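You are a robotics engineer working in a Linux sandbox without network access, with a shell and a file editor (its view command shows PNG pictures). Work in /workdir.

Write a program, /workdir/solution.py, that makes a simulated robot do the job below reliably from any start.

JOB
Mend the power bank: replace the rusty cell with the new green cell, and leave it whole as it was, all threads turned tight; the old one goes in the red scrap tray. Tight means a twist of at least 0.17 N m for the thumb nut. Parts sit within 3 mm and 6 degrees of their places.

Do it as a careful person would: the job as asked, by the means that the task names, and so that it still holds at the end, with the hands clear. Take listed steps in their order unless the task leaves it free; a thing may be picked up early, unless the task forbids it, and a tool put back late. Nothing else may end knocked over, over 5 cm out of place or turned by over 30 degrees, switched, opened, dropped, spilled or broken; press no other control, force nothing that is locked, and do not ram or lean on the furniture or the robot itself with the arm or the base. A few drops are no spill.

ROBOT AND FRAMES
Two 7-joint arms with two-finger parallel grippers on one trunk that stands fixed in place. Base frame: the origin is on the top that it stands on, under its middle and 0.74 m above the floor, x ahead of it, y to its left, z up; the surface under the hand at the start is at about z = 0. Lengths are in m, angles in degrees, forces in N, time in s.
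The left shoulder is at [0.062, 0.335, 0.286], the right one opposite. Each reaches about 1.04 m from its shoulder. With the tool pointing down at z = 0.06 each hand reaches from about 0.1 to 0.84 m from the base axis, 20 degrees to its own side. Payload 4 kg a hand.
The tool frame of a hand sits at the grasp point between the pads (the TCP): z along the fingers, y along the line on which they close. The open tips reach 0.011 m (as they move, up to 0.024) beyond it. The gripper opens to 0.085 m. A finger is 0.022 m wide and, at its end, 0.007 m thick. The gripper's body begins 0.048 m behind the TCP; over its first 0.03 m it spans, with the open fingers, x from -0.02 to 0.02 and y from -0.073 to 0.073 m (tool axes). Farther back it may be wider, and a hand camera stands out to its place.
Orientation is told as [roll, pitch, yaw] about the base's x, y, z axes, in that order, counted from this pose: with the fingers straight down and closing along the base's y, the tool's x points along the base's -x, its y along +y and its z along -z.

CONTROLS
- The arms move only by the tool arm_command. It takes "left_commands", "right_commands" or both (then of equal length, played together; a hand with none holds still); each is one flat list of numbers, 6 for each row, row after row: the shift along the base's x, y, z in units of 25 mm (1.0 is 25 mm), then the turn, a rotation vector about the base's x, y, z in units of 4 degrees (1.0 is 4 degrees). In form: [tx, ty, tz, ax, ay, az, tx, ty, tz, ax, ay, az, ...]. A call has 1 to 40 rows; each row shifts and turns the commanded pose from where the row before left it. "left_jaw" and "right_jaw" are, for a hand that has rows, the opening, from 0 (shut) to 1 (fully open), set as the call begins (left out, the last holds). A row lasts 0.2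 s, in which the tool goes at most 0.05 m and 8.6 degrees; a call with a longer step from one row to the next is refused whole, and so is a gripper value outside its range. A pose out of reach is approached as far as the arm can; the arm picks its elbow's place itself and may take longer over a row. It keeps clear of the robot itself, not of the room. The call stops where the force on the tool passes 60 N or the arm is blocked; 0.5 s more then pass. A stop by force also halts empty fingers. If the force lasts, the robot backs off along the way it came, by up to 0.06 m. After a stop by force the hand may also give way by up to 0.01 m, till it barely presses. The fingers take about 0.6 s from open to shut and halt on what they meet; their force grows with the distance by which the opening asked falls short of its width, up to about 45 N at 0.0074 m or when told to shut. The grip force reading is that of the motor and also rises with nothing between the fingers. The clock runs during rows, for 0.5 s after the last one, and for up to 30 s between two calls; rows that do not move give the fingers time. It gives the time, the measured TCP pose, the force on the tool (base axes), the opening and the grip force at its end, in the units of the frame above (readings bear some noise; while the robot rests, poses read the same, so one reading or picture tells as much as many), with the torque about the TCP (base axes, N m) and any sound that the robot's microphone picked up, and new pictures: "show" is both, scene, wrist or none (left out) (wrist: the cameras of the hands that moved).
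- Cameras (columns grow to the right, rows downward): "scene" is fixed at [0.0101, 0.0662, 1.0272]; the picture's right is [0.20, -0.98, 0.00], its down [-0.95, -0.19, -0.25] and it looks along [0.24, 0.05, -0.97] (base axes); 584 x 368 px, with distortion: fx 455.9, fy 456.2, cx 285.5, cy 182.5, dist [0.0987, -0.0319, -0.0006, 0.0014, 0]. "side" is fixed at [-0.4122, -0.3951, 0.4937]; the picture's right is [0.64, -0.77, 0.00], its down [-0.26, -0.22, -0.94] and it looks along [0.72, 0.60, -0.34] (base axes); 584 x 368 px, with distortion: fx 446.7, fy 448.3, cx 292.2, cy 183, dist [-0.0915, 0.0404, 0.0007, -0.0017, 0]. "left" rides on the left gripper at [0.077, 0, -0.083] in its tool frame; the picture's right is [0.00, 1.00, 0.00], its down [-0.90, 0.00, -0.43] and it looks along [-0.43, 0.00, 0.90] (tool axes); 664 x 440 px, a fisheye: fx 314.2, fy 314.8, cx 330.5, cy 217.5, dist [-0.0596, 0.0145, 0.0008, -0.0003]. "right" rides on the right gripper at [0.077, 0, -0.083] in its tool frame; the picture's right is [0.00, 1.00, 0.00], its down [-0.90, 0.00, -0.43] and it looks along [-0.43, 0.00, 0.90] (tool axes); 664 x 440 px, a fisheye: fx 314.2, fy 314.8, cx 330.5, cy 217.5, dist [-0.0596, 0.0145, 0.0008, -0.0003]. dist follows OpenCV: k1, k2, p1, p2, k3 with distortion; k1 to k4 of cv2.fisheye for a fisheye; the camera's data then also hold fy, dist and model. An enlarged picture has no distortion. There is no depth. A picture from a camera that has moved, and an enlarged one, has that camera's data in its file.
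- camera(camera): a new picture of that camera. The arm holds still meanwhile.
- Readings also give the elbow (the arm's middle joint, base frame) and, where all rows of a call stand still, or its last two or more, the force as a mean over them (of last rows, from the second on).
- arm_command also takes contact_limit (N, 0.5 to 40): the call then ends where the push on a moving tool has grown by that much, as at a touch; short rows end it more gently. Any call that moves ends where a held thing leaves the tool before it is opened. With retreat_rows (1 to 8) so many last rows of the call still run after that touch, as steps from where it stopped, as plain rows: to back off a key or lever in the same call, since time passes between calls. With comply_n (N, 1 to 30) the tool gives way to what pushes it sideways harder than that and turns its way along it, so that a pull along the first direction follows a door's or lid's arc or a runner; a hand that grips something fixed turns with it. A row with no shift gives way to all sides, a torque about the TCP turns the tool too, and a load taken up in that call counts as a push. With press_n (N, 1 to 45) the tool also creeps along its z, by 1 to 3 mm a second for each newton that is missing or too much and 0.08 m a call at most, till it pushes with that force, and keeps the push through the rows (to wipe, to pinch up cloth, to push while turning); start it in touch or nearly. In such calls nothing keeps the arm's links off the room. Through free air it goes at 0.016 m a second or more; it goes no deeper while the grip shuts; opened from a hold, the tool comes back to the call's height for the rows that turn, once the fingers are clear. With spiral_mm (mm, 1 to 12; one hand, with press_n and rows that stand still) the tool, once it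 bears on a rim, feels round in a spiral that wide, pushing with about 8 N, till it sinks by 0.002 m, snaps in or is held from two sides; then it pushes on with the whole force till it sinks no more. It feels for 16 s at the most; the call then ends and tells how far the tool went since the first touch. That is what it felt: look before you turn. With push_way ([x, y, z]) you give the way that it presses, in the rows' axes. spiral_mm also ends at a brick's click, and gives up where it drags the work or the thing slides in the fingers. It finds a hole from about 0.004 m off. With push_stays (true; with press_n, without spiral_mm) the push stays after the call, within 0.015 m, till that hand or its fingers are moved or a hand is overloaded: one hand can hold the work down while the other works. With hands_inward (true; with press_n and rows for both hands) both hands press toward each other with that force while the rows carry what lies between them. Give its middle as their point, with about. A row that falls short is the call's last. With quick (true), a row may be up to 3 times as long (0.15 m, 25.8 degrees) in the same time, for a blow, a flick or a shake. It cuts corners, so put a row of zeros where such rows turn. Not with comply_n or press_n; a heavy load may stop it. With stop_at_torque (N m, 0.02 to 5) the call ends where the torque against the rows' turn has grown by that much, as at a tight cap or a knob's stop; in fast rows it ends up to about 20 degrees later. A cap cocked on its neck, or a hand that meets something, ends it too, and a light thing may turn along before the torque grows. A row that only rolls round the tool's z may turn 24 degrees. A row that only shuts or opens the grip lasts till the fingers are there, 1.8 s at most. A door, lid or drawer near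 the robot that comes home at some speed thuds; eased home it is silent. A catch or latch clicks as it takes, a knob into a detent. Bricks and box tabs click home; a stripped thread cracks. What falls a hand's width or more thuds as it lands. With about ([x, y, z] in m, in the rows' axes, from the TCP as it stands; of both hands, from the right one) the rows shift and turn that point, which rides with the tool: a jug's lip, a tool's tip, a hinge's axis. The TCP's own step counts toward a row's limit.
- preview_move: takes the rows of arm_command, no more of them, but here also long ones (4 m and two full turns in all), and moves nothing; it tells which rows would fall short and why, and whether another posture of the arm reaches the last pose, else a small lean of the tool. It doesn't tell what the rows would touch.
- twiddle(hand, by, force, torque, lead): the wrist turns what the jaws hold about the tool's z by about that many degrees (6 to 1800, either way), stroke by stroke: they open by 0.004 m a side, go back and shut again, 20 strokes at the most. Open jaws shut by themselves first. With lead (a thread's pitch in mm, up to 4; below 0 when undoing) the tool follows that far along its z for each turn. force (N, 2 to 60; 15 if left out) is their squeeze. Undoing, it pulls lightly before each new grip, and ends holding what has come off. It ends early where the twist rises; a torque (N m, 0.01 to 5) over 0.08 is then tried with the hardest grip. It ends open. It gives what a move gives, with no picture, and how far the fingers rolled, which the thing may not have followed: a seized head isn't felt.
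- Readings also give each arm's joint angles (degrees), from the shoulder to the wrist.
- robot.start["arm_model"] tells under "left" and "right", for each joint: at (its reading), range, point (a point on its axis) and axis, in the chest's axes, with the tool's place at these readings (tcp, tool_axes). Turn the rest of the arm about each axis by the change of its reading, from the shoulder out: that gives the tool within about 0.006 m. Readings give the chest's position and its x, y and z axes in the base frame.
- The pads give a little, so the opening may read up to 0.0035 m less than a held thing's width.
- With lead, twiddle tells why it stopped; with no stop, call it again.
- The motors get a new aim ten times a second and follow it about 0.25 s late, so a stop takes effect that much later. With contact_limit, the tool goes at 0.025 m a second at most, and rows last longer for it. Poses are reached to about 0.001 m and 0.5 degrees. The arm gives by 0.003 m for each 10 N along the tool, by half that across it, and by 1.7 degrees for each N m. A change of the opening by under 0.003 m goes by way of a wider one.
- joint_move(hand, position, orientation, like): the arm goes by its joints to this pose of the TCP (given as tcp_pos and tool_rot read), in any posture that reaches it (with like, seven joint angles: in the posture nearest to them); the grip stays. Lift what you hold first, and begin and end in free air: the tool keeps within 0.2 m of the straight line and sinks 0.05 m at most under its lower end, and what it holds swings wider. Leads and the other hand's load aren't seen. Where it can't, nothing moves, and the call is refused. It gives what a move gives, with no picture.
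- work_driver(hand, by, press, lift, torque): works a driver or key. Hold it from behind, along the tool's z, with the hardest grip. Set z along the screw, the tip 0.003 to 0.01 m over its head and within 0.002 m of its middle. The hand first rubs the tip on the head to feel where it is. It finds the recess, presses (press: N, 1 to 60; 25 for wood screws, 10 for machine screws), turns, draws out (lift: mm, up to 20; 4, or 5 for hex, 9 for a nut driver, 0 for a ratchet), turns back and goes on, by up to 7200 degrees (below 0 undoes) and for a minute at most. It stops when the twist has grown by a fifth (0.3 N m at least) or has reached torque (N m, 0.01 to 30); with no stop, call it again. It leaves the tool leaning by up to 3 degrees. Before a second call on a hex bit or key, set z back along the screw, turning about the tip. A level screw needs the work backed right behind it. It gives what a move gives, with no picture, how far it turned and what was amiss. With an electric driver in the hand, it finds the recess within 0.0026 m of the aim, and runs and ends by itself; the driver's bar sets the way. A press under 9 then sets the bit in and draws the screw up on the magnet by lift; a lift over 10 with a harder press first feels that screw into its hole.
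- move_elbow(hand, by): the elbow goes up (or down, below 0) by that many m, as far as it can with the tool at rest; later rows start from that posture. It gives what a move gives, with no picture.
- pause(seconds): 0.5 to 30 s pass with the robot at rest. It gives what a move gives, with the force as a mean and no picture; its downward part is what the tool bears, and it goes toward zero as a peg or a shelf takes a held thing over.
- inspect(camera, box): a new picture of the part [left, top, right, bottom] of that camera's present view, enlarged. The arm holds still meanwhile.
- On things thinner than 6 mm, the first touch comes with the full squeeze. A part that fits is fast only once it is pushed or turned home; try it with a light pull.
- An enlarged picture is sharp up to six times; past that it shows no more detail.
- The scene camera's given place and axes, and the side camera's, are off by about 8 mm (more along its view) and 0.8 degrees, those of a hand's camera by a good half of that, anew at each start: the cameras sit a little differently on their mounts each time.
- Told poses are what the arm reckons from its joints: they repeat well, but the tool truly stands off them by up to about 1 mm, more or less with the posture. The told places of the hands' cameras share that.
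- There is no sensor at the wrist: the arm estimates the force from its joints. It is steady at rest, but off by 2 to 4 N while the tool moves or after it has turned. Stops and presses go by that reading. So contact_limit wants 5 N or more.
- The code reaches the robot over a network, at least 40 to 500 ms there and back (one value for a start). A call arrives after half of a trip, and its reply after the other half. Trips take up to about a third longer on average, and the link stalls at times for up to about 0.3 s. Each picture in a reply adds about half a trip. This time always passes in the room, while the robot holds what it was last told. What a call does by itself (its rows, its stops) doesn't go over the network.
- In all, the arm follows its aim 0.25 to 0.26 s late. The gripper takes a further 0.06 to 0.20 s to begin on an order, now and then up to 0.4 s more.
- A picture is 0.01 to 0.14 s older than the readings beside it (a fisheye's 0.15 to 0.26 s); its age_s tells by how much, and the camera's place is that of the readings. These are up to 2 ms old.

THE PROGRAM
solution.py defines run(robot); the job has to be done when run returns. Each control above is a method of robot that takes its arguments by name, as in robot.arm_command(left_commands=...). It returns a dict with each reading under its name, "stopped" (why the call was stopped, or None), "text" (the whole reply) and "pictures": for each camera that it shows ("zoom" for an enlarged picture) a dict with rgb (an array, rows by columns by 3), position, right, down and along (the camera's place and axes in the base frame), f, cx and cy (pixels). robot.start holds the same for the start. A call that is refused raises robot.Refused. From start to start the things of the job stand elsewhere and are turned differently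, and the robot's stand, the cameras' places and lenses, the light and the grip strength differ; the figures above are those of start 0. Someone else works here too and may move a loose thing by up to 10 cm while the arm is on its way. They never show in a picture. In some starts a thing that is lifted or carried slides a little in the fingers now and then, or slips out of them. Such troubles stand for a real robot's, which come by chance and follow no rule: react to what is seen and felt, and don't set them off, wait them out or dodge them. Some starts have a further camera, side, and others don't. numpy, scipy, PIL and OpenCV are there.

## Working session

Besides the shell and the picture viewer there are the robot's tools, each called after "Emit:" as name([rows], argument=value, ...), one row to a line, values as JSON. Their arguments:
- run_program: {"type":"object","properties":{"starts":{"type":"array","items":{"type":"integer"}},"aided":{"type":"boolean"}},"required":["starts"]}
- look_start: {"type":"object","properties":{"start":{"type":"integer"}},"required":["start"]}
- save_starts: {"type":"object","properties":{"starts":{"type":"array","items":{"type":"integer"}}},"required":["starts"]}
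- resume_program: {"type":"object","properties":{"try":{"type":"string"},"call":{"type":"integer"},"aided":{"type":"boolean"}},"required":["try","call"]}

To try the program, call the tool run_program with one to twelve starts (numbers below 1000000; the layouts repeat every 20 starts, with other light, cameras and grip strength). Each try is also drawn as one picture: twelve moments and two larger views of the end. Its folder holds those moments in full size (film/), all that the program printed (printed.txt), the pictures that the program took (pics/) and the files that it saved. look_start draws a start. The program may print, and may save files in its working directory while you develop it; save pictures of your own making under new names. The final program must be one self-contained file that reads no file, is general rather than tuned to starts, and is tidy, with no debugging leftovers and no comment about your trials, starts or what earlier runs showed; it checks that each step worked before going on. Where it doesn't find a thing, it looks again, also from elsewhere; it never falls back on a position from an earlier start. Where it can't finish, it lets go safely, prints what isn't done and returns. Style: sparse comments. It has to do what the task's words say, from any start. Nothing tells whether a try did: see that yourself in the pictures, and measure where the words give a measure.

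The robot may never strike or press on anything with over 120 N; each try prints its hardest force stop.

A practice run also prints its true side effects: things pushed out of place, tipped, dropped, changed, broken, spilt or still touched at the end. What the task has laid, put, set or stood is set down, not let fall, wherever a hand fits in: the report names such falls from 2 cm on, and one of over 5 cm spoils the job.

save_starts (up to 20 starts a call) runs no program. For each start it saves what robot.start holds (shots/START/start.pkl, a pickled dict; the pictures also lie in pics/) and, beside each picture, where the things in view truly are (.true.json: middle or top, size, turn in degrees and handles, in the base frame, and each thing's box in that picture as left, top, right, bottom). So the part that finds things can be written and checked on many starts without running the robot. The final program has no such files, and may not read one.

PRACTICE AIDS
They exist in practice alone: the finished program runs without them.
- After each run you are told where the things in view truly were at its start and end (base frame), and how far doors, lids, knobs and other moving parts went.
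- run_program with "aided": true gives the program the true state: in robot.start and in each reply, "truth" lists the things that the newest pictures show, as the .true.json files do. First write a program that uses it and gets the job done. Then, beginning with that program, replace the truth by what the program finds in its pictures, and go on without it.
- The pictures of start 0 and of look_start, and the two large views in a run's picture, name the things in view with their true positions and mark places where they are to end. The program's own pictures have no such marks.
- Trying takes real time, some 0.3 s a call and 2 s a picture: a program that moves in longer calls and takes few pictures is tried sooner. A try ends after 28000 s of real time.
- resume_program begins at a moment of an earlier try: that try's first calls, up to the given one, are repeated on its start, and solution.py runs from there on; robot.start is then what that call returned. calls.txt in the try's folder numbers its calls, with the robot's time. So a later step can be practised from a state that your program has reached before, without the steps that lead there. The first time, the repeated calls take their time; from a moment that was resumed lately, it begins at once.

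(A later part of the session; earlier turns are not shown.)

View /workdir/pics/m0.png

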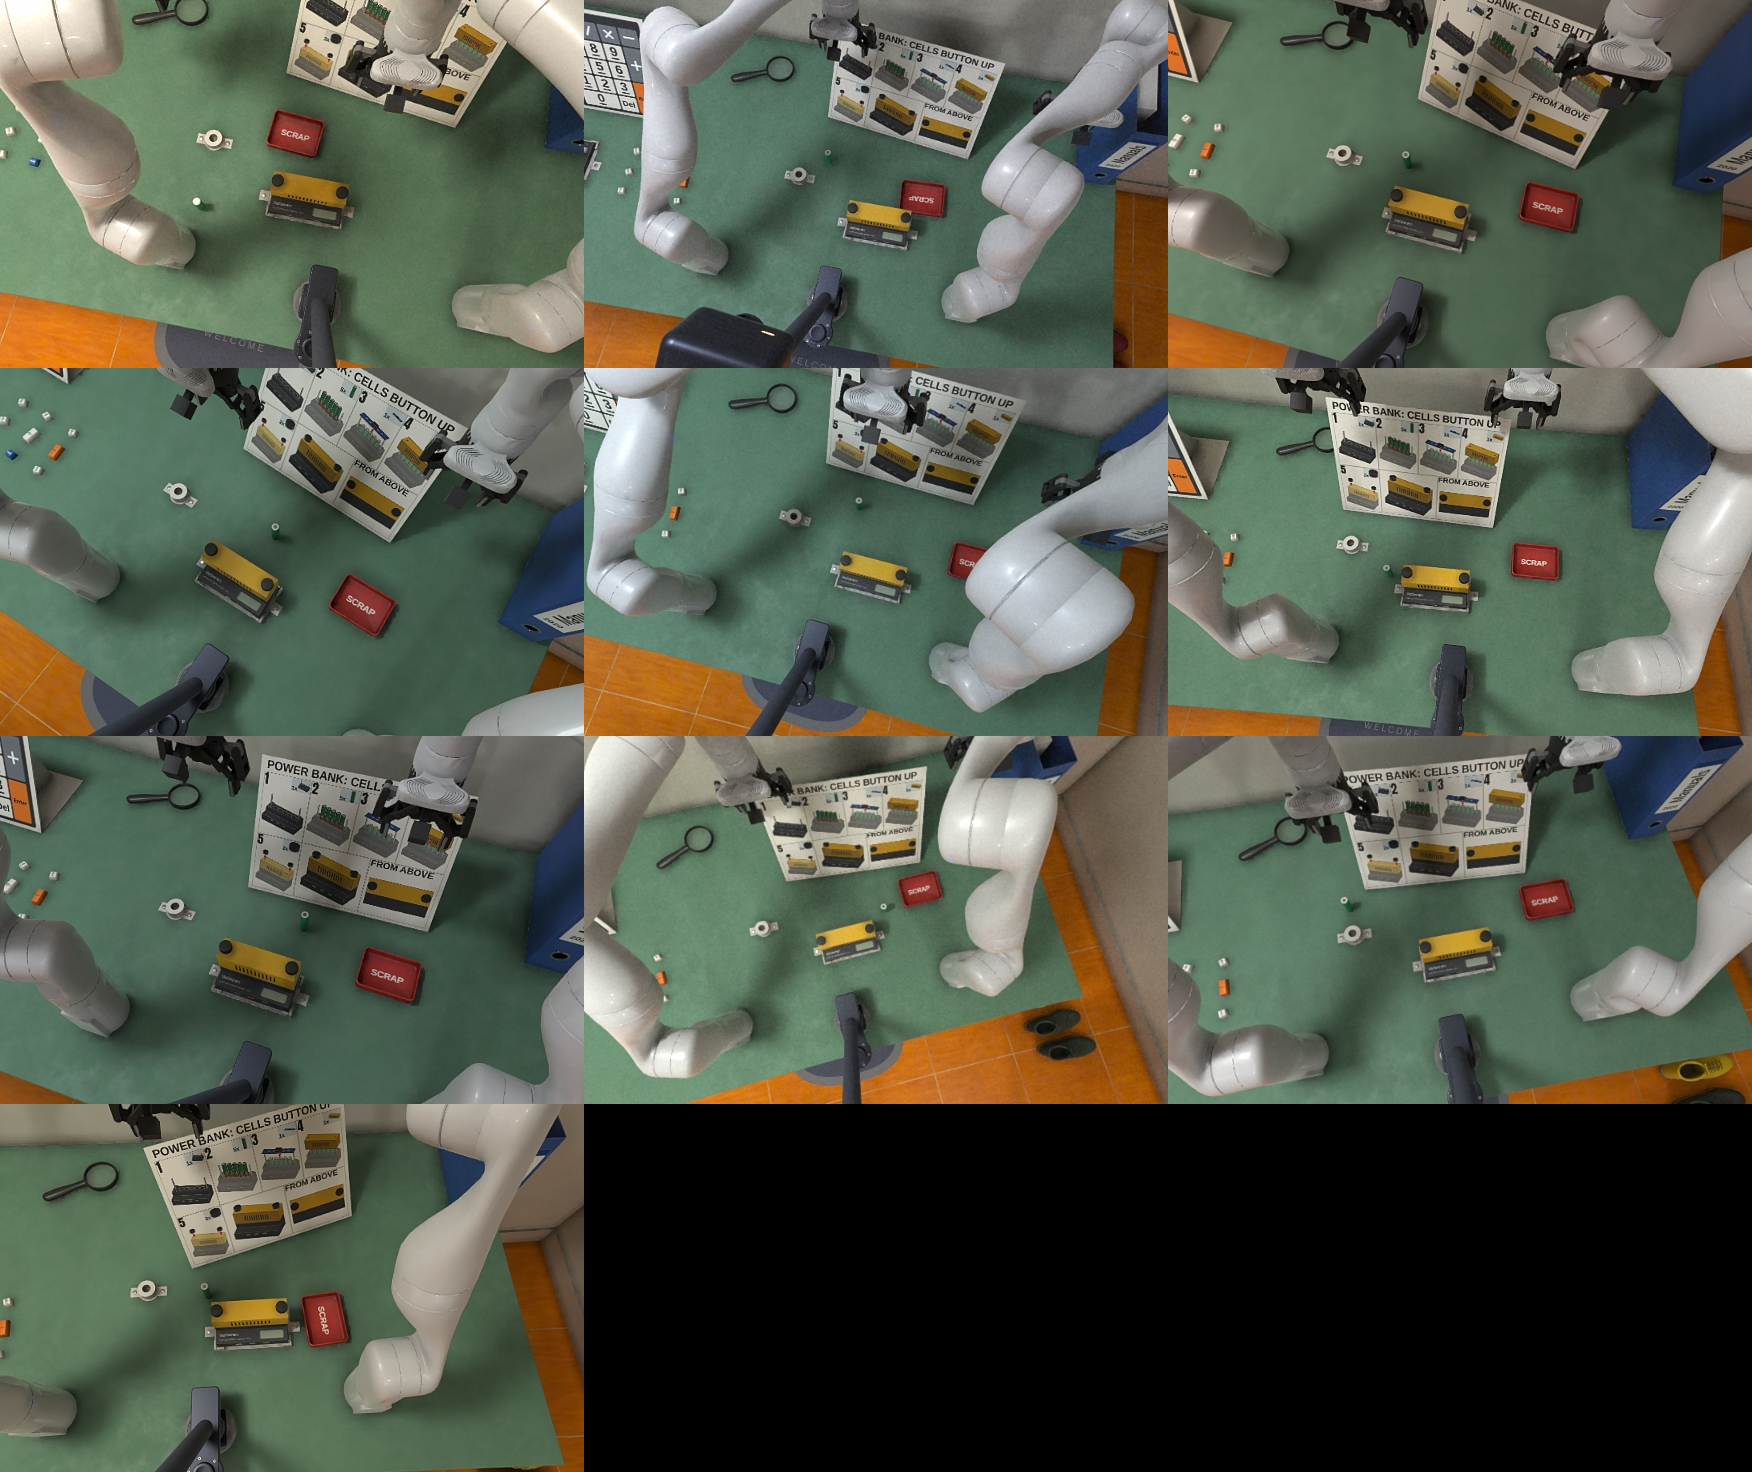

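View /workdir/pics/m1.png

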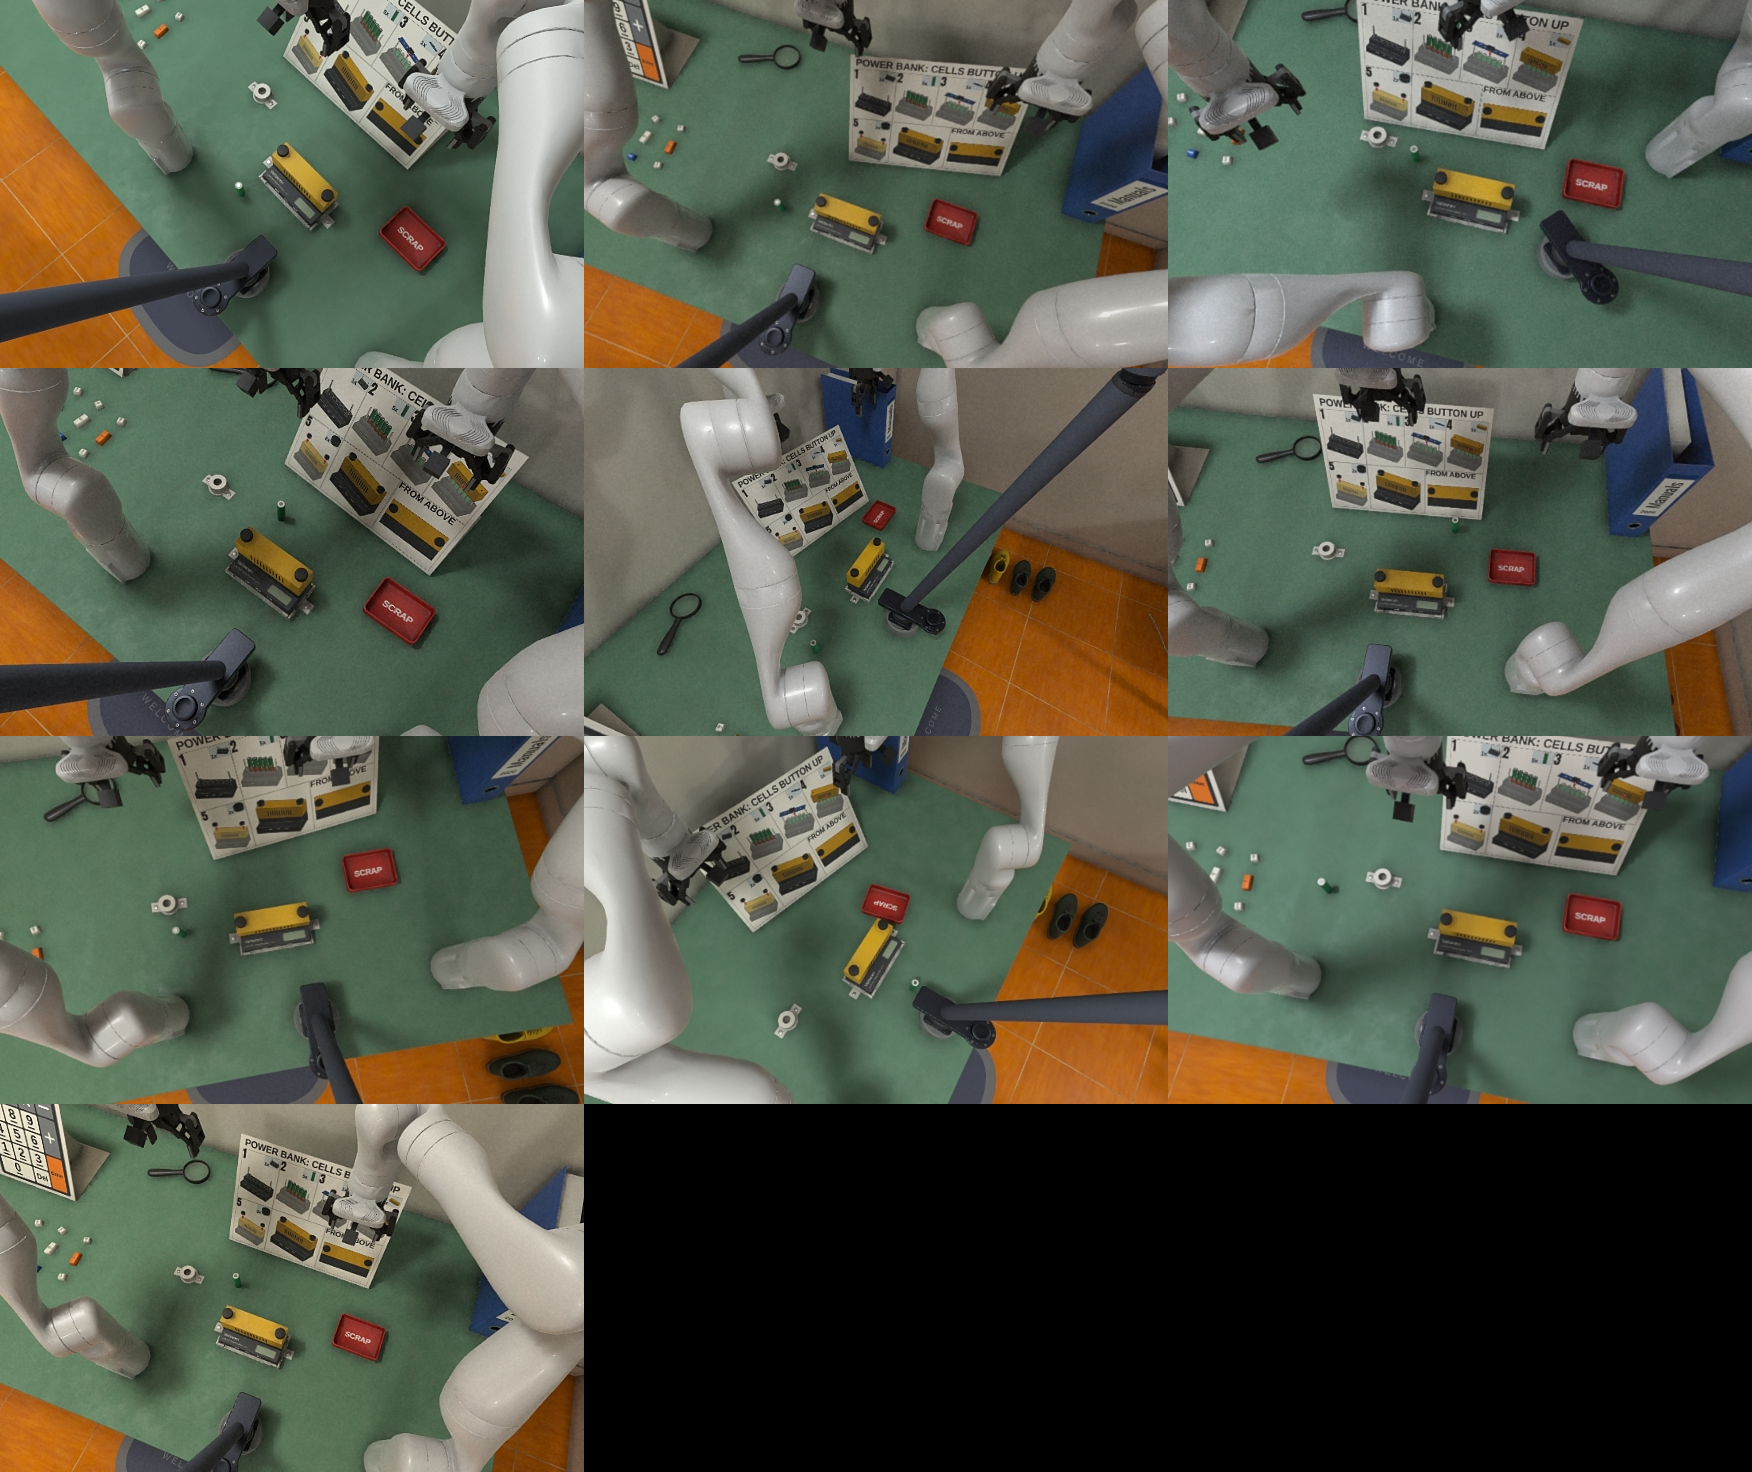

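```bash
cd /workdir; mkdir -p dev; cat > dev/base.py <<'EOF'
import numpy as np, cv2, pickle, time
from scipy.spatial.transform import Rotation as Rot
R0=np.diag([-1.,1.,-1.])
def rpy2R(r): return Rot.from_euler('xyz',r,degrees=True).as_matrix()@R0
def proj(c,P):
    P=np.atleast_2d(np.asarray(P,float))-c['position']
    x,y,z=P@c['right'],P@c['down'],P@c['along']
    d=c.get('dist'); fy=c.get('fy',c['f'])
    if d is None or not len(d): a,b=x/z,y/z
    elif c.get('model')=='fisheye':
        r=np.hypot(x,y)+1e-12; t=np.arctan2(r,z); t2=t*t
        td=t*(1+t2*(d[0]+t2*(d[1]+t2*(d[2]+t2*d[3])))); a,b=x/r*td,y/r*td
    else:
        a,b=x/z,y/z; r2=a*a+b*b; k=1+r2*(d[0]+r2*(d[1]+r2*d[4]))
        a,b=a*k+2*d[2]*a*b+d[3]*(r2+2*a*a),b*k+d[2]*(r2+2*b*b)+2*d[3]*a*b
    return np.stack([c['f']*a+c['cx'],fy*b+c['cy']],1)
class B:
    def __init__(s,robot):
        s.r=robot; s.st=robot.start; s.n=0
    def call(s,name,**k):
        r=getattr(s.r,name)(**k)
        if 'left_tcp_pos' in r: s.st=r
        return r
    def pose(s,h): return np.array(s.st[h+'_tcp_pos']),rpy2R(s.st[h+'_tool_rot'])
    def go(s,h,p=None,rpy=None,R=None,jaw=None,step=.04,rstep=8,**k):
        p0,R_0=s.pose(h)
        if rpy is not None: R=rpy2R(rpy)
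        d=np.zeros(3) if p is None else np.array(p)-p0
        w=np.zeros(3) if R is None else Rot.from_matrix(R@R_0.T).as_rotvec(degrees=True)
        n=int(max(1,np.ceil(np.linalg.norm(d)/step),np.ceil(np.linalg.norm(w)/rstep)))
        row=list(d/n/.025)+list(w/n/4)
        a={h+'_commands':row*n}
        if jaw is not None: a[h+'_jaw']=jaw
        r=s.call('arm_command',**a,**k)
        print('go',h,np.round(p,4) if p is not None else None,'->',r[h+'_tcp_pos'],r[h+'_tool_rot'],'F',r[h+'_contact_force'],'w',r[h+'_grip_width'],r[h+'_joint angles'],r['stopped'])
        return r
    def shot(s,cam,name):
        r=s.r.camera(camera=cam); c=r['pictures'][cam]; s.save(c,name); return c
    def save(s,c,name):
        cv2.imwrite(name+'.png',c['rgb'][...,::-1]); pickle.dump(c,open(name+'.pkl','wb'))
    def zoom(s,cam,c,P,half,name,asp=1.0):
        u,v=proj(c,P)[0]
        H,W=c['rgb'].shape[:2]
        box=[max(0,int(u-half)),max(0,int(v-half*asp)),min(W,int(u+half)),min(H,int(v+half*asp))]
        r=s.r.inspect(camera=cam,box=box); z=r['pictures']['zoom']; s.save(z,name)
        print(name,box,{k:(v if k!='rgb' else v.shape) for k,v in z.items()})
        return z
EOF
cat dev/base.py > solution.py; cat >> solution.py <<'EOF'
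def run(robot):
    b=B(robot)
    print(robot.start.get('truth'))
    print([m for m in dir(robot) if not m.startswith('_')])
    sd=robot.start['pictures']['side']
    b.zoom('side',sd,[.212,.06,.06],60,'side_bank')
    b.zoom('scene',robot.start['pictures']['scene'],[.212,.06,.06],55,'scene_bank')
    b.go('right',[.3,-.3,.35])
    b.zoom('side',sd,[.583,-.055,.133],100,'side_leaf',.8)
    b.go('left',[.3,.2,.35])
    b.go('left',[.42,-.04,.33],rpy=[0,-25,0])
    c=b.shot('left','leaf')
    b.zoom('left',c,[.583,-.055,.133],200,'leafz',.7)
    b.go('left',[.25,.06,.2],rpy=[0,0,0])
    c=b.shot('left','top')
    b.zoom('left',c,[.22,.06,.08],160,'topz',.6)
EOF
```

```text
(no output)
```

Emit:
run_program(starts=[0], aided=true)

```text
start 0: the program ran to its end; ended at 14 s after 11 calls; force stops 0; side effects: none; picture: runs/002_start0/film.png
truly, at the start (base frame, m): green cell middle [0.159, 0.293, 0.033], turned -106.0 degrees; yellow hood middle [0.228, 0.06, 0.075], turned -90.0 degrees; thumb nut middle [0.228, 0.128, 0.105], turned -90.0 degrees; thumb nut middle [0.228, -0.008, 0.105], turned -90.0 degrees; scrap top [0.368, 0.116, 0.004], turned -95.0 degrees; leaflet middle [0.583, -0.055, 0.133], turned -99.0 degrees; magnifying glass middle [0.618, 0.48, 0.009], turned -65.0 degrees; red scrap tray middle [0.368, 0.116, 0.012], turned -95.0 degrees; power bank middle [0.212, 0.06, 0.056], turned -90.0 degrees; white key middle [0.309, 0.608, 0.007], turned -73.0 degrees; orange key middle [0.248, 0.607, 0.007], turned -85.0 degrees; white key middle [0.189, 0.609, 0.007], turned -77.0 degrees
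truly, at the end (base frame, m): green cell middle [0.159, 0.293, 0.033], turned -106.0 degrees; yellow hood middle [0.228, 0.06, 0.075], turned -90.0 degrees; thumb nut middle [0.228, 0.128, 0.105], turned -90.0 degrees; thumb nut middle [0.228, -0.008, 0.105], turned -90.0 degrees; scrap top [0.368, 0.116, 0.004], turned -95.0 degrees; power bank middle [0.212, 0.06, 0.056], turned -90.0 degrees; red scrap tray middle [0.368, 0.116, 0.012], turned -95.0 degrees; leaflet middle [0.583, -0.055, 0.133], turned -99.0 degrees; ring binder middle [0.588, -0.49, 0.159], turned -90.0 degrees
': 'white key', 'centre': [0.309, 0.608, 0.007], 'size': [0.018, 0.018, 0.014], 'yaw': -73.0, 'tilt': 0, 'foot_top_z': [0.0, 0.014]}, {'name': 'orange key', 'centre': [0.248, 0.607, 0.007], 'size': [0.018, 0.037, 0.014], 'yaw': -85.0, 'tilt': 0, 'foot_top_z': [0.0, 0.014]}, {'name': 'white key', 'centre': [0.189, 0.609, 0.007], 'size': [0.018, 0.018, 0.014], 'yaw': -77.0, 'tilt': 0, 'foot_top_z': [0.0, 0.014]}]
['Refused', 'start']
side_bank [257, 197, 377, 317] {'position': array([-0.4122, -0.3951,  0.4937]), 'right': array([ 0.6399, -0.7684,  0.    ]), 'down': array([-0.2609, -0.2173, -0.9406]), 'along': array([ 0.7228,  0.6019, -0.3396]), 'f': 1373.1, 'cx': 214.3, 'cy': -42.9, 'age_s': 0.107, 'rgb': (372, 584, 3)}
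scene_bank [251, 149, 361, 259] {'position': array([0.0101, 0.0662, 1.0272]), 'right': array([ 0.198 , -0.9802,  0.    ]), 'down': array([-0.9501, -0.192 , -0.2458]), 'along': array([ 0.2409,  0.0487, -0.9693]), 'f': 1548.2, 'cx': 222.8, 'cy': 113.3, 'age_s': 0.065, 'rgb': (372, 584, 3)}
go right [ 0.3  -0.3   0.35] -> [0.2996, -0.3001, 0.3503] [0.2, -0.1, -0.1] F [0.9, -0.1, 0.3] w 0.0851 [18.3, -10.1, 9.3, 107.4, 1.5, 82.4, 170.7] None
side_leaf [350, 105, 550, 265] {'position': array([-0.4122, -0.3951,  0.4937]), 'right': array([ 0.6399, -0.7684,  0.    ]), 'down': array([-0.2609, -0.2173, -0.9406]), 'along': array([ 0.7228,  0.6019, -0.3396]), 'f': 1010.3, 'cx': -75.1, 'cy': 181.7, 'age_s': 0.078, 'rgb': (372, 584, 3)}
go left [0.3  0.2  0.35] -> [0.2997, 0.1998, 0.3504] [0.1, -0.2, -0.1] F [0.6, 0.5, -0.1] w 0.0851 [106.2, 35.1, 125.7, 104.9, -28.0, 96.3, -158.3] None
go left [ 0.42 -0.04  0.33] -> [0.4206, -0.0398, 0.3305] [-0.1, -24.7, 0.2] F [-0.2, 0.3, 0.3] w 0.0851 [96.7, 68.1, 126.3, 87.1, -67.6, 99.9, -175.6] None
leafz [116, 65, 516, 345] {'position': array([ 0.3163, -0.0395,  0.3738]), 'right': array([-0.0014,  1.    , -0.0014]), 'down': array([0.6405, 0.002 , 0.768 ]), 'along': array([ 7.680e-01,  1.000e-04, -6.405e-01]), 'f': 381.2, 'cx': 367.5, 'cy': 357.7, 'age_s': 0.196, 'rgb': (664, 664, 3)}
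go left [0.25 0.06 0.2 ] -> [0.2512, 0.0601, 0.1987] [0.0, -0.1, 0.0] F [-0.8, 0.2, -0.1] w 0.0851 [100.6, 76.8, 128.7, 117.7, -57.5, 115.6, -150.7] None
topz [170, 51, 490, 243] {'position': array([0.1743, 0.0598, 0.2819]), 'right': array([1.e-03, 1.e+00, 2.e-04]), 'down': array([ 0.9021, -0.001 ,  0.4316]), 'along': array([ 4.316e-01, -2.000e-04, -9.021e-01]), 'f': 507.4, 'cx': 333.1, 'cy': 481.4, 'age_s': 0.21, 'rgb': (664, 664, 3)}
```

```bash
cd /workdir; ls -R runs | head -60; cat runs/002_start0/calls.txt
```

```text
runs:
002_start0

runs/002_start0:
calls.txt
film
film.png
leaf.pkl
leaf.png
leafz.pkl
leafz.png
pics
printed.txt
scene_bank.pkl
scene_bank.png
side_bank.pkl
side_bank.png
side_leaf.pkl
side_leaf.png
solution.py
top.pkl
top.png
topz.pkl
topz.png

runs/002_start0/film:
00_0s.png
01_0s.png
02_7s.png
03_7s.png
04_7s.png
05_7s.png
06_13s.png
07_13s.png
08_13s.png
09_13s.png
10_14s.png
11_14s.png

runs/002_start0/pics:
000_left.json
000_left.png
000_right.json
000_right.png
000_scene.json
000_scene.png
000_side.json
000_side.png
001_zoom.json
001_zoom.png
002_zoom.json
002_zoom.png
004_zoom.json
004_zoom.png
008_left.json
008_left.png
009_zoom.json
009_zoom.png
012_left.json
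012_left.png
1 0.1 s inspect
2 0.4 s inspect
3 2.8 s arm_command
4 3.0 s inspect
5 7.0 s arm_command
6 9.8 s arm_command
7 10.0 s camera
8 10.3 s inspect
9 13.1 s arm_command
10 13.3 s camera
11 13.6 s inspect
```

View /workdir/runs/002_start0/film.png

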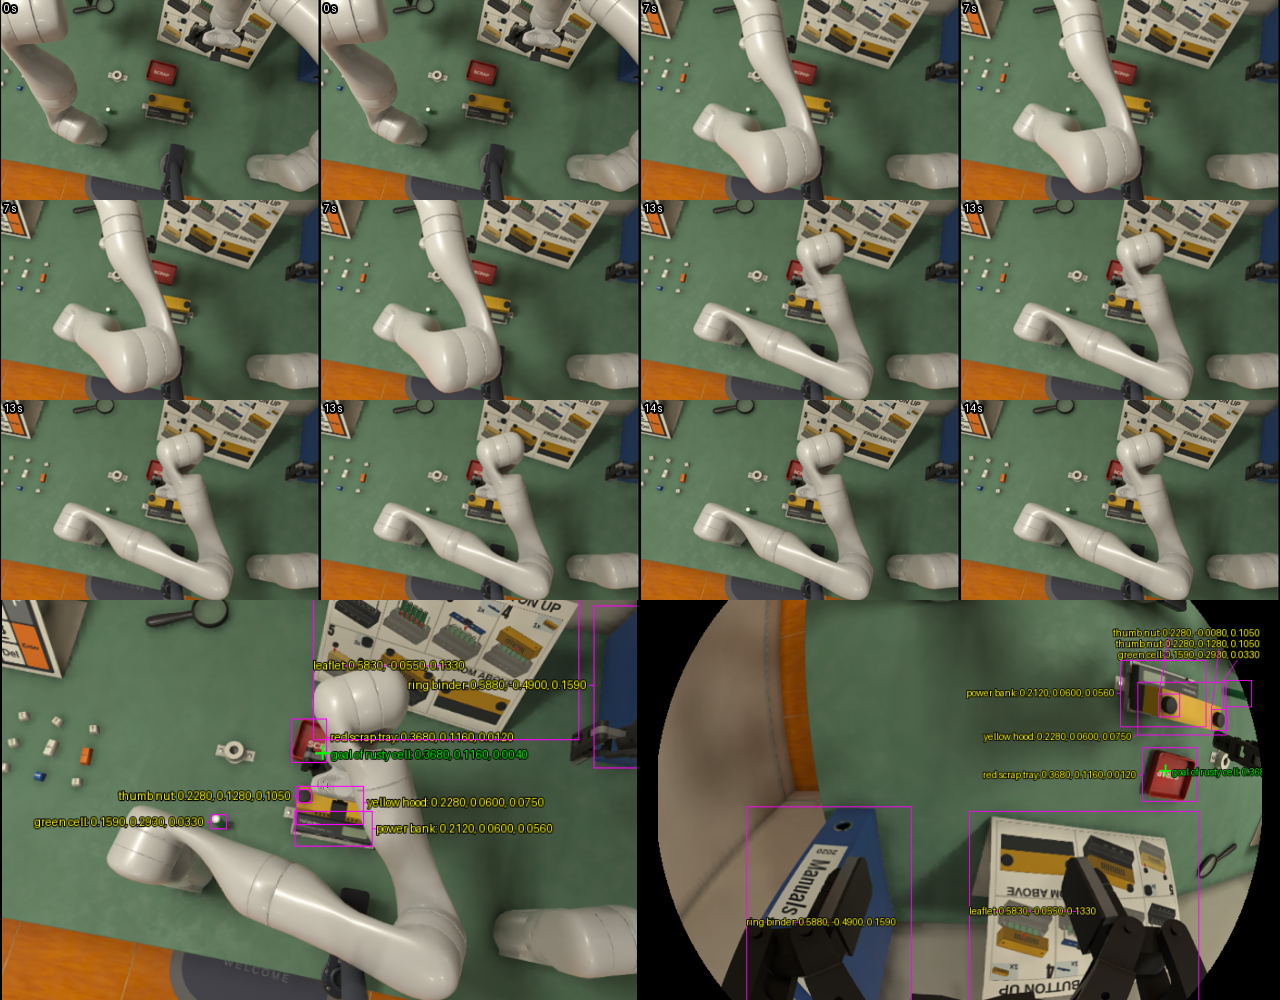

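```bash
cd /workdir/runs/002_start0; python3 -c "
import cv2,numpy as np
a=cv2.imread('leafz.png')[::-1,::-1]; cv2.imwrite('/workdir/pics/a.png',cv2.resize(a,None,fx=2,fy=2,interpolation=cv2.INTER_CUBIC))
b=np.vstack([np.hstack([cv2.imread('side_bank.png'),cv2.imread('scene_bank.png')]),np.hstack([cv2.imread('side_leaf.png'),cv2.resize(cv2.imread('top.png'),(584,372))])]); cv2.imwrite('/workdir/pics/b.png',cv2.resize(b,None,fx=1.4,fy=1.4,interpolation=cv2.INTER_CUBIC))
"
```

```text
(no output)
```

View /workdir/pics/a.png

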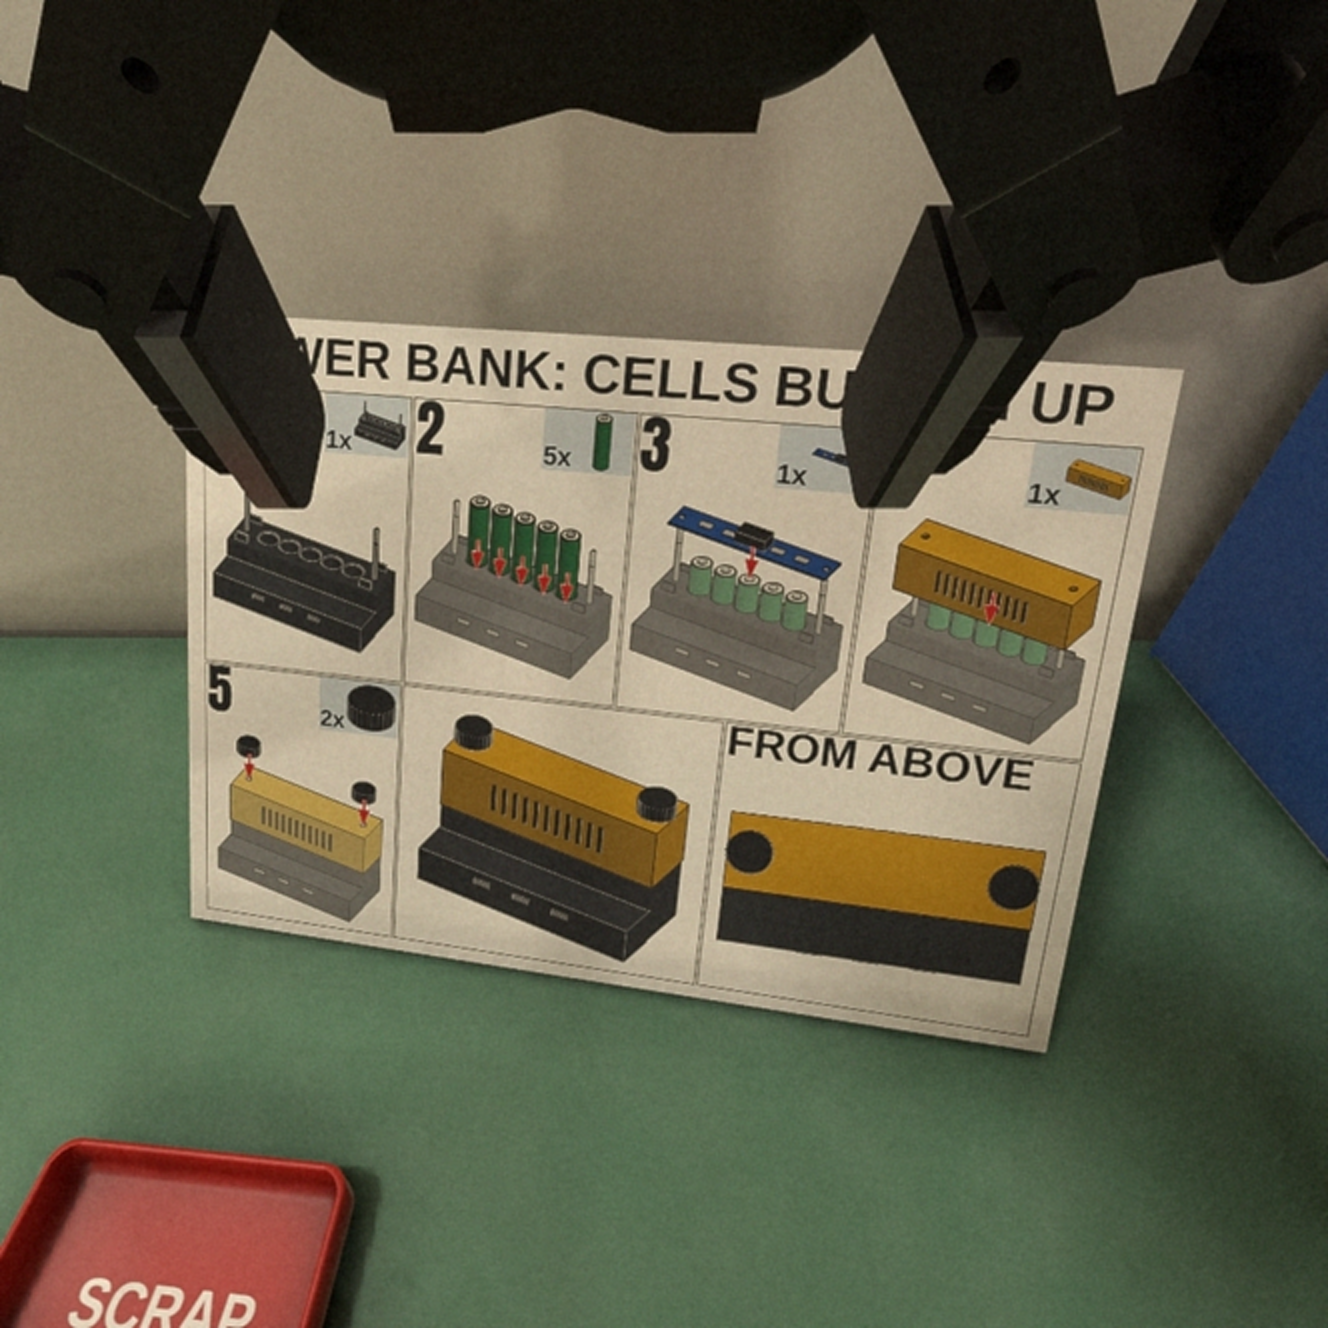

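View /workdir/pics/b.png

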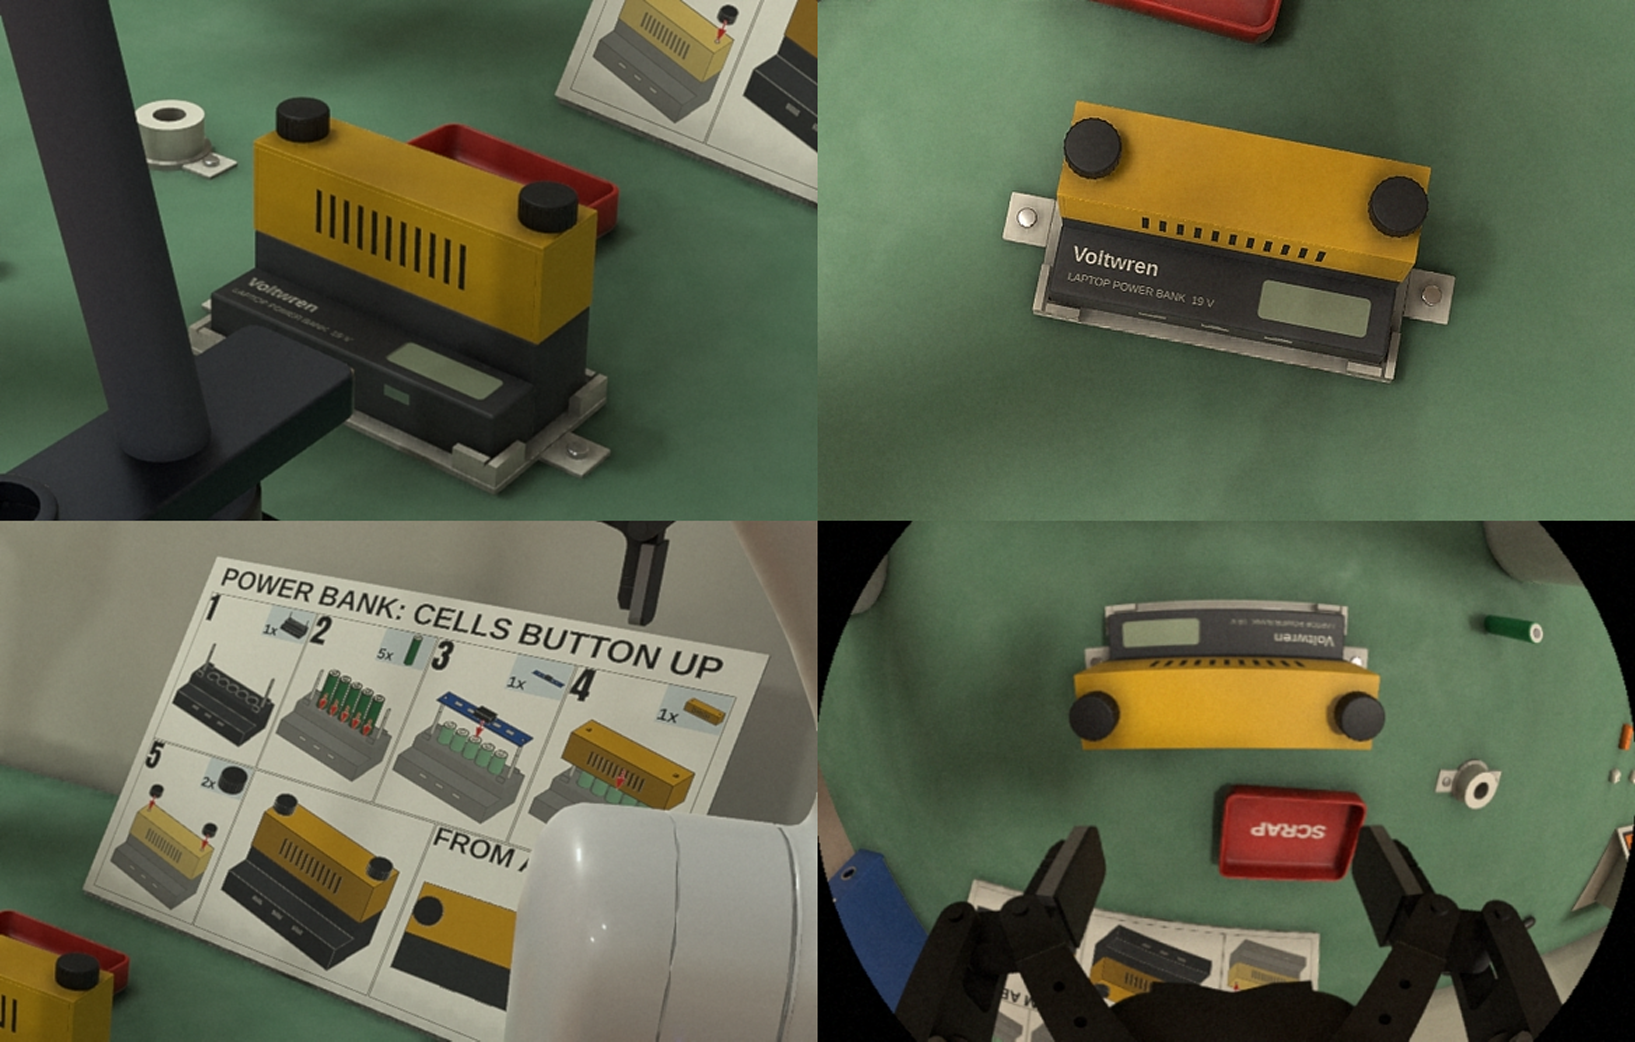

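View /workdir/runs/002_start0/topz.png

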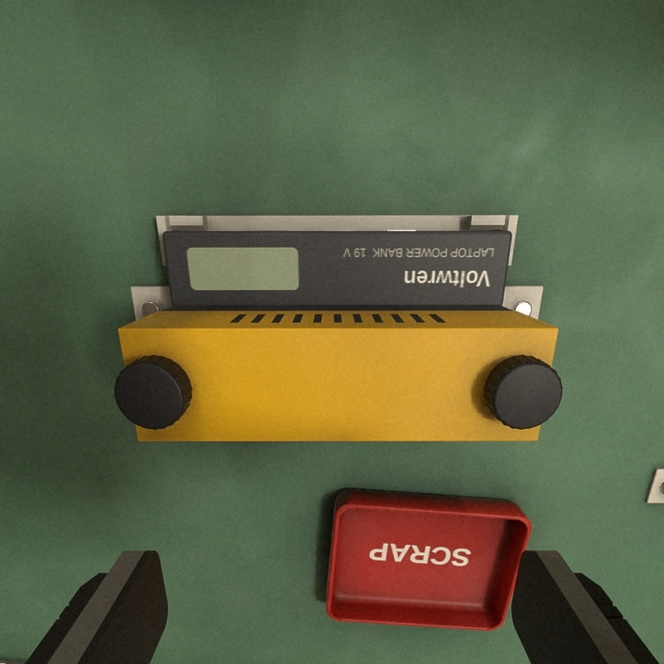

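```bash
cd /workdir; cat dev/base.py > solution.py; cat >> solution.py <<'EOF'
def tr(r,*names):
    for t in r.get('truth') or []:
        if any(n in t['name'] for n in names): print('   T',t)
def run(robot):
    b=B(robot); h='right'
    b.go(h,[.228,-.008,.30],rpy=[0,0,-90])
    c=b.shot(h,'a')
    b.go(h,[.228,-.008,.17],jaw=.5)
    c=b.shot(h,'b')
    b.go(h,[.228,-.008,.1245],contact_limit=8)
    c=b.shot(h,'c')
    for i in range(4):
        t=time.time()
        r=b.call('twiddle',hand=h,by=-720,lead=-1.0,force=20,torque=0.6)
        print(r['text']); print(r.keys()); print('real',time.time()-t)
        q=robot.camera(camera=h); tr(q,'nut'); b.save(q['pictures'][h],f'd{i}')
        if r['right_finger_force']>5: break
    p,_=b.pose(h)
    b.go(h,p+[0,0,.03],step=.01)
    q=robot.camera(camera=h); tr(q,'nut'); c=q['pictures'][h]; b.save(c,'e')
    b.zoom(h,c,[.228,-.008,.115],80,'ez')
    b.zoom('side',robot.start['pictures']['side'],[.228,-.008,.115],32,'sz')
EOF
```

```text
(no output)
```

Emit:
run_program(starts=[0], aided=true)

```text
start 0: the program ran to its end; ended at 229 s after 18 calls; force stops 0; side effects: pb nut is still touched; picture: runs/003_start0/film.png
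truly, at the start (base frame, m): green cell middle [0.159, 0.293, 0.033], turned -106.0 degrees; yellow hood middle [0.228, 0.06, 0.075], turned -90.0 degrees; thumb nut middle [0.228, 0.128, 0.105], turned -90.0 degrees; thumb nut middle [0.228, -0.008, 0.105], turned -90.0 degrees; scrap top [0.368, 0.116, 0.004], turned -95.0 degrees; leaflet middle [0.583, -0.055, 0.133], turned -99.0 degrees; magnifying glass middle [0.618, 0.48, 0.009], turned -65.0 degrees; red scrap tray middle [0.368, 0.116, 0.012], turned -95.0 degrees; power bank middle [0.212, 0.06, 0.056], turned -90.0 degrees; white key middle [0.309, 0.608, 0.007], turned -73.0 degrees; orange key middle [0.248, 0.607, 0.007], turned -85.0 degrees; white key middle [0.189, 0.609, 0.007], turned -77.0 degrees
truly, at the end (base frame, m): green cell middle [0.159, 0.293, 0.033], turned -106.0 degrees; yellow hood middle [0.228, 0.059, 0.075], turned -90.0 degrees; thumb nut middle [0.228, 0.127, 0.105], turned -90.0 degrees; thumb nut middle [0.228, -0.009, 0.146], turned 107.0 degrees; scrap top [0.368, 0.116, 0.004], turned -95.0 degrees; power bank middle [0.212, 0.06, 0.056], turned -90.0 degrees; red scrap tray middle [0.368, 0.116, 0.012], turned -95.0 degrees; magnifying glass middle [0.618, 0.48, 0.009], turned -65.0 degrees; leaflet middle [0.583, -0.055, 0.133], turned -99.0 degrees; white key middle [0.309, 0.608, 0.007], turned -73.0 degrees; orange key middle [0.248, 0.607, 0.007], turned -85.0 degrees; white key middle [0.189, 0.609, 0.007], turned -77.0 degrees
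_tool_rot: [0.0, -0.1, 0.0]
left_contact_force: [-0.6, 0.2, 0.2]
left_moment: [-0.03, -0.22, -0.08]
left_grip_width: 0.0851
left_finger_force: 0.1
left_joint angles: [16.7, 16.9, 40.9, 91.9, -11.3, 75.5, -154.2]
left_elbow: [0.1832, 0.2999, 0.6869]
right_tcp_pos: [0.2276, -0.0082, 0.1357]
right_tool_rot: [-0.4, 0.6, 109.0]
right_contact_force: [6.5, -1.2, 4.4]
right_moment: [-0.25, 0.52, -0.64]
right_grip_width: 0.0249
right_finger_force: 45.4
right_joint angles: [14.7, 51.2, -82.0, 115.0, 56.2, 69.4, 168.6]
right_elbow: [0.376, -0.2589, 0.5539]
chest position: [0.0, 0.0001, 0.286]
chest axes: [[1.0, 0.0, 0.0], [0.0, 1.0, 0.0], [0.0, 0.0, 1.0]]
fingers rolled: -200.0
strokes: 2
stopped: it has come off its thread and is still held
dict_keys(['stopped', 'text', 'time', 'left_tcp_pos', 'left_tool_rot', 'left_contact_force', 'left_moment', 'left_grip_width', 'left_finger_force', 'left_joint angles', 'left_elbow', 'right_tcp_pos', 'right_tool_rot', 'right_contact_force', 'right_moment', 'right_grip_width', 'right_finger_force', 'right_joint angles', 'right_elbow', 'chest position', 'chest axes', 'fingers rolled', 'strokes', 'truth', 'pictures'])
real 30.21566152572632
   T {'name': 'thumb nut', 'centre': [0.228, 0.127, 0.105], 'size': [0.025, 0.025, 0.013], 'yaw': -90.0, 'tilt': 0, 'foot_top_z': [0.098, 0.111]}
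   T {'name': 'thumb nut', 'centre': [0.228, -0.009, 0.116], 'size': [0.025, 0.025, 0.013], 'yaw': 107.0, 'tilt': 2, 'foot_top_z': [0.109, 0.123]}
go right [ 0.2276 -0.0082  0.1657] -> [0.2279, -0.0082, 0.1656] [-0.4, 0.6, 108.9] F [7.2, -1.6, 4.1] w 0.0249 [13.0, 51.9, -88.4, 112.4, 54.7, 75.8, 168.8] None
   T {'name': 'thumb nut', 'centre': [0.228, 0.127, 0.105], 'size': [0.025, 0.025, 0.013], 'yaw': -90.0, 'tilt': 0, 'foot_top_z': [0.098, 0.111]}
   T {'name': 'thumb nut', 'centre': [0.228, -0.009, 0.145], 'size': [0.025, 0.025, 0.013], 'yaw': 107.0, 'tilt': 1, 'foot_top_z': [0.139, 0.152]}
ez [250, 161, 410, 321] {'position': array([ 0.2514, -0.0796,  0.2494]), 'right': array([-0.946 , -0.3241, -0.0065]), 'down': array([-0.2966,  0.8571,  0.4213]), 'along': array([-0.131 ,  0.4004, -0.9069]), 'f': 1214.2, 'cx': 334.0, 'cy': 230.7, 'age_s': 0.186, 'rgb': (664, 664, 3)}
sz [320, 207, 384, 271] {'position': array([-0.4122, -0.3951,  0.4937]), 'right': array([ 0.6399, -0.7684,  0.    ]), 'down': array([-0.2609, -0.2173, -0.9406]), 'along': array([ 0.7228,  0.6019, -0.3396]), 'f': 2580.7, 'cx': -55.9, 'cy': -138.2, 'age_s': 0.063, 'rgb': (372, 584, 3)}
```

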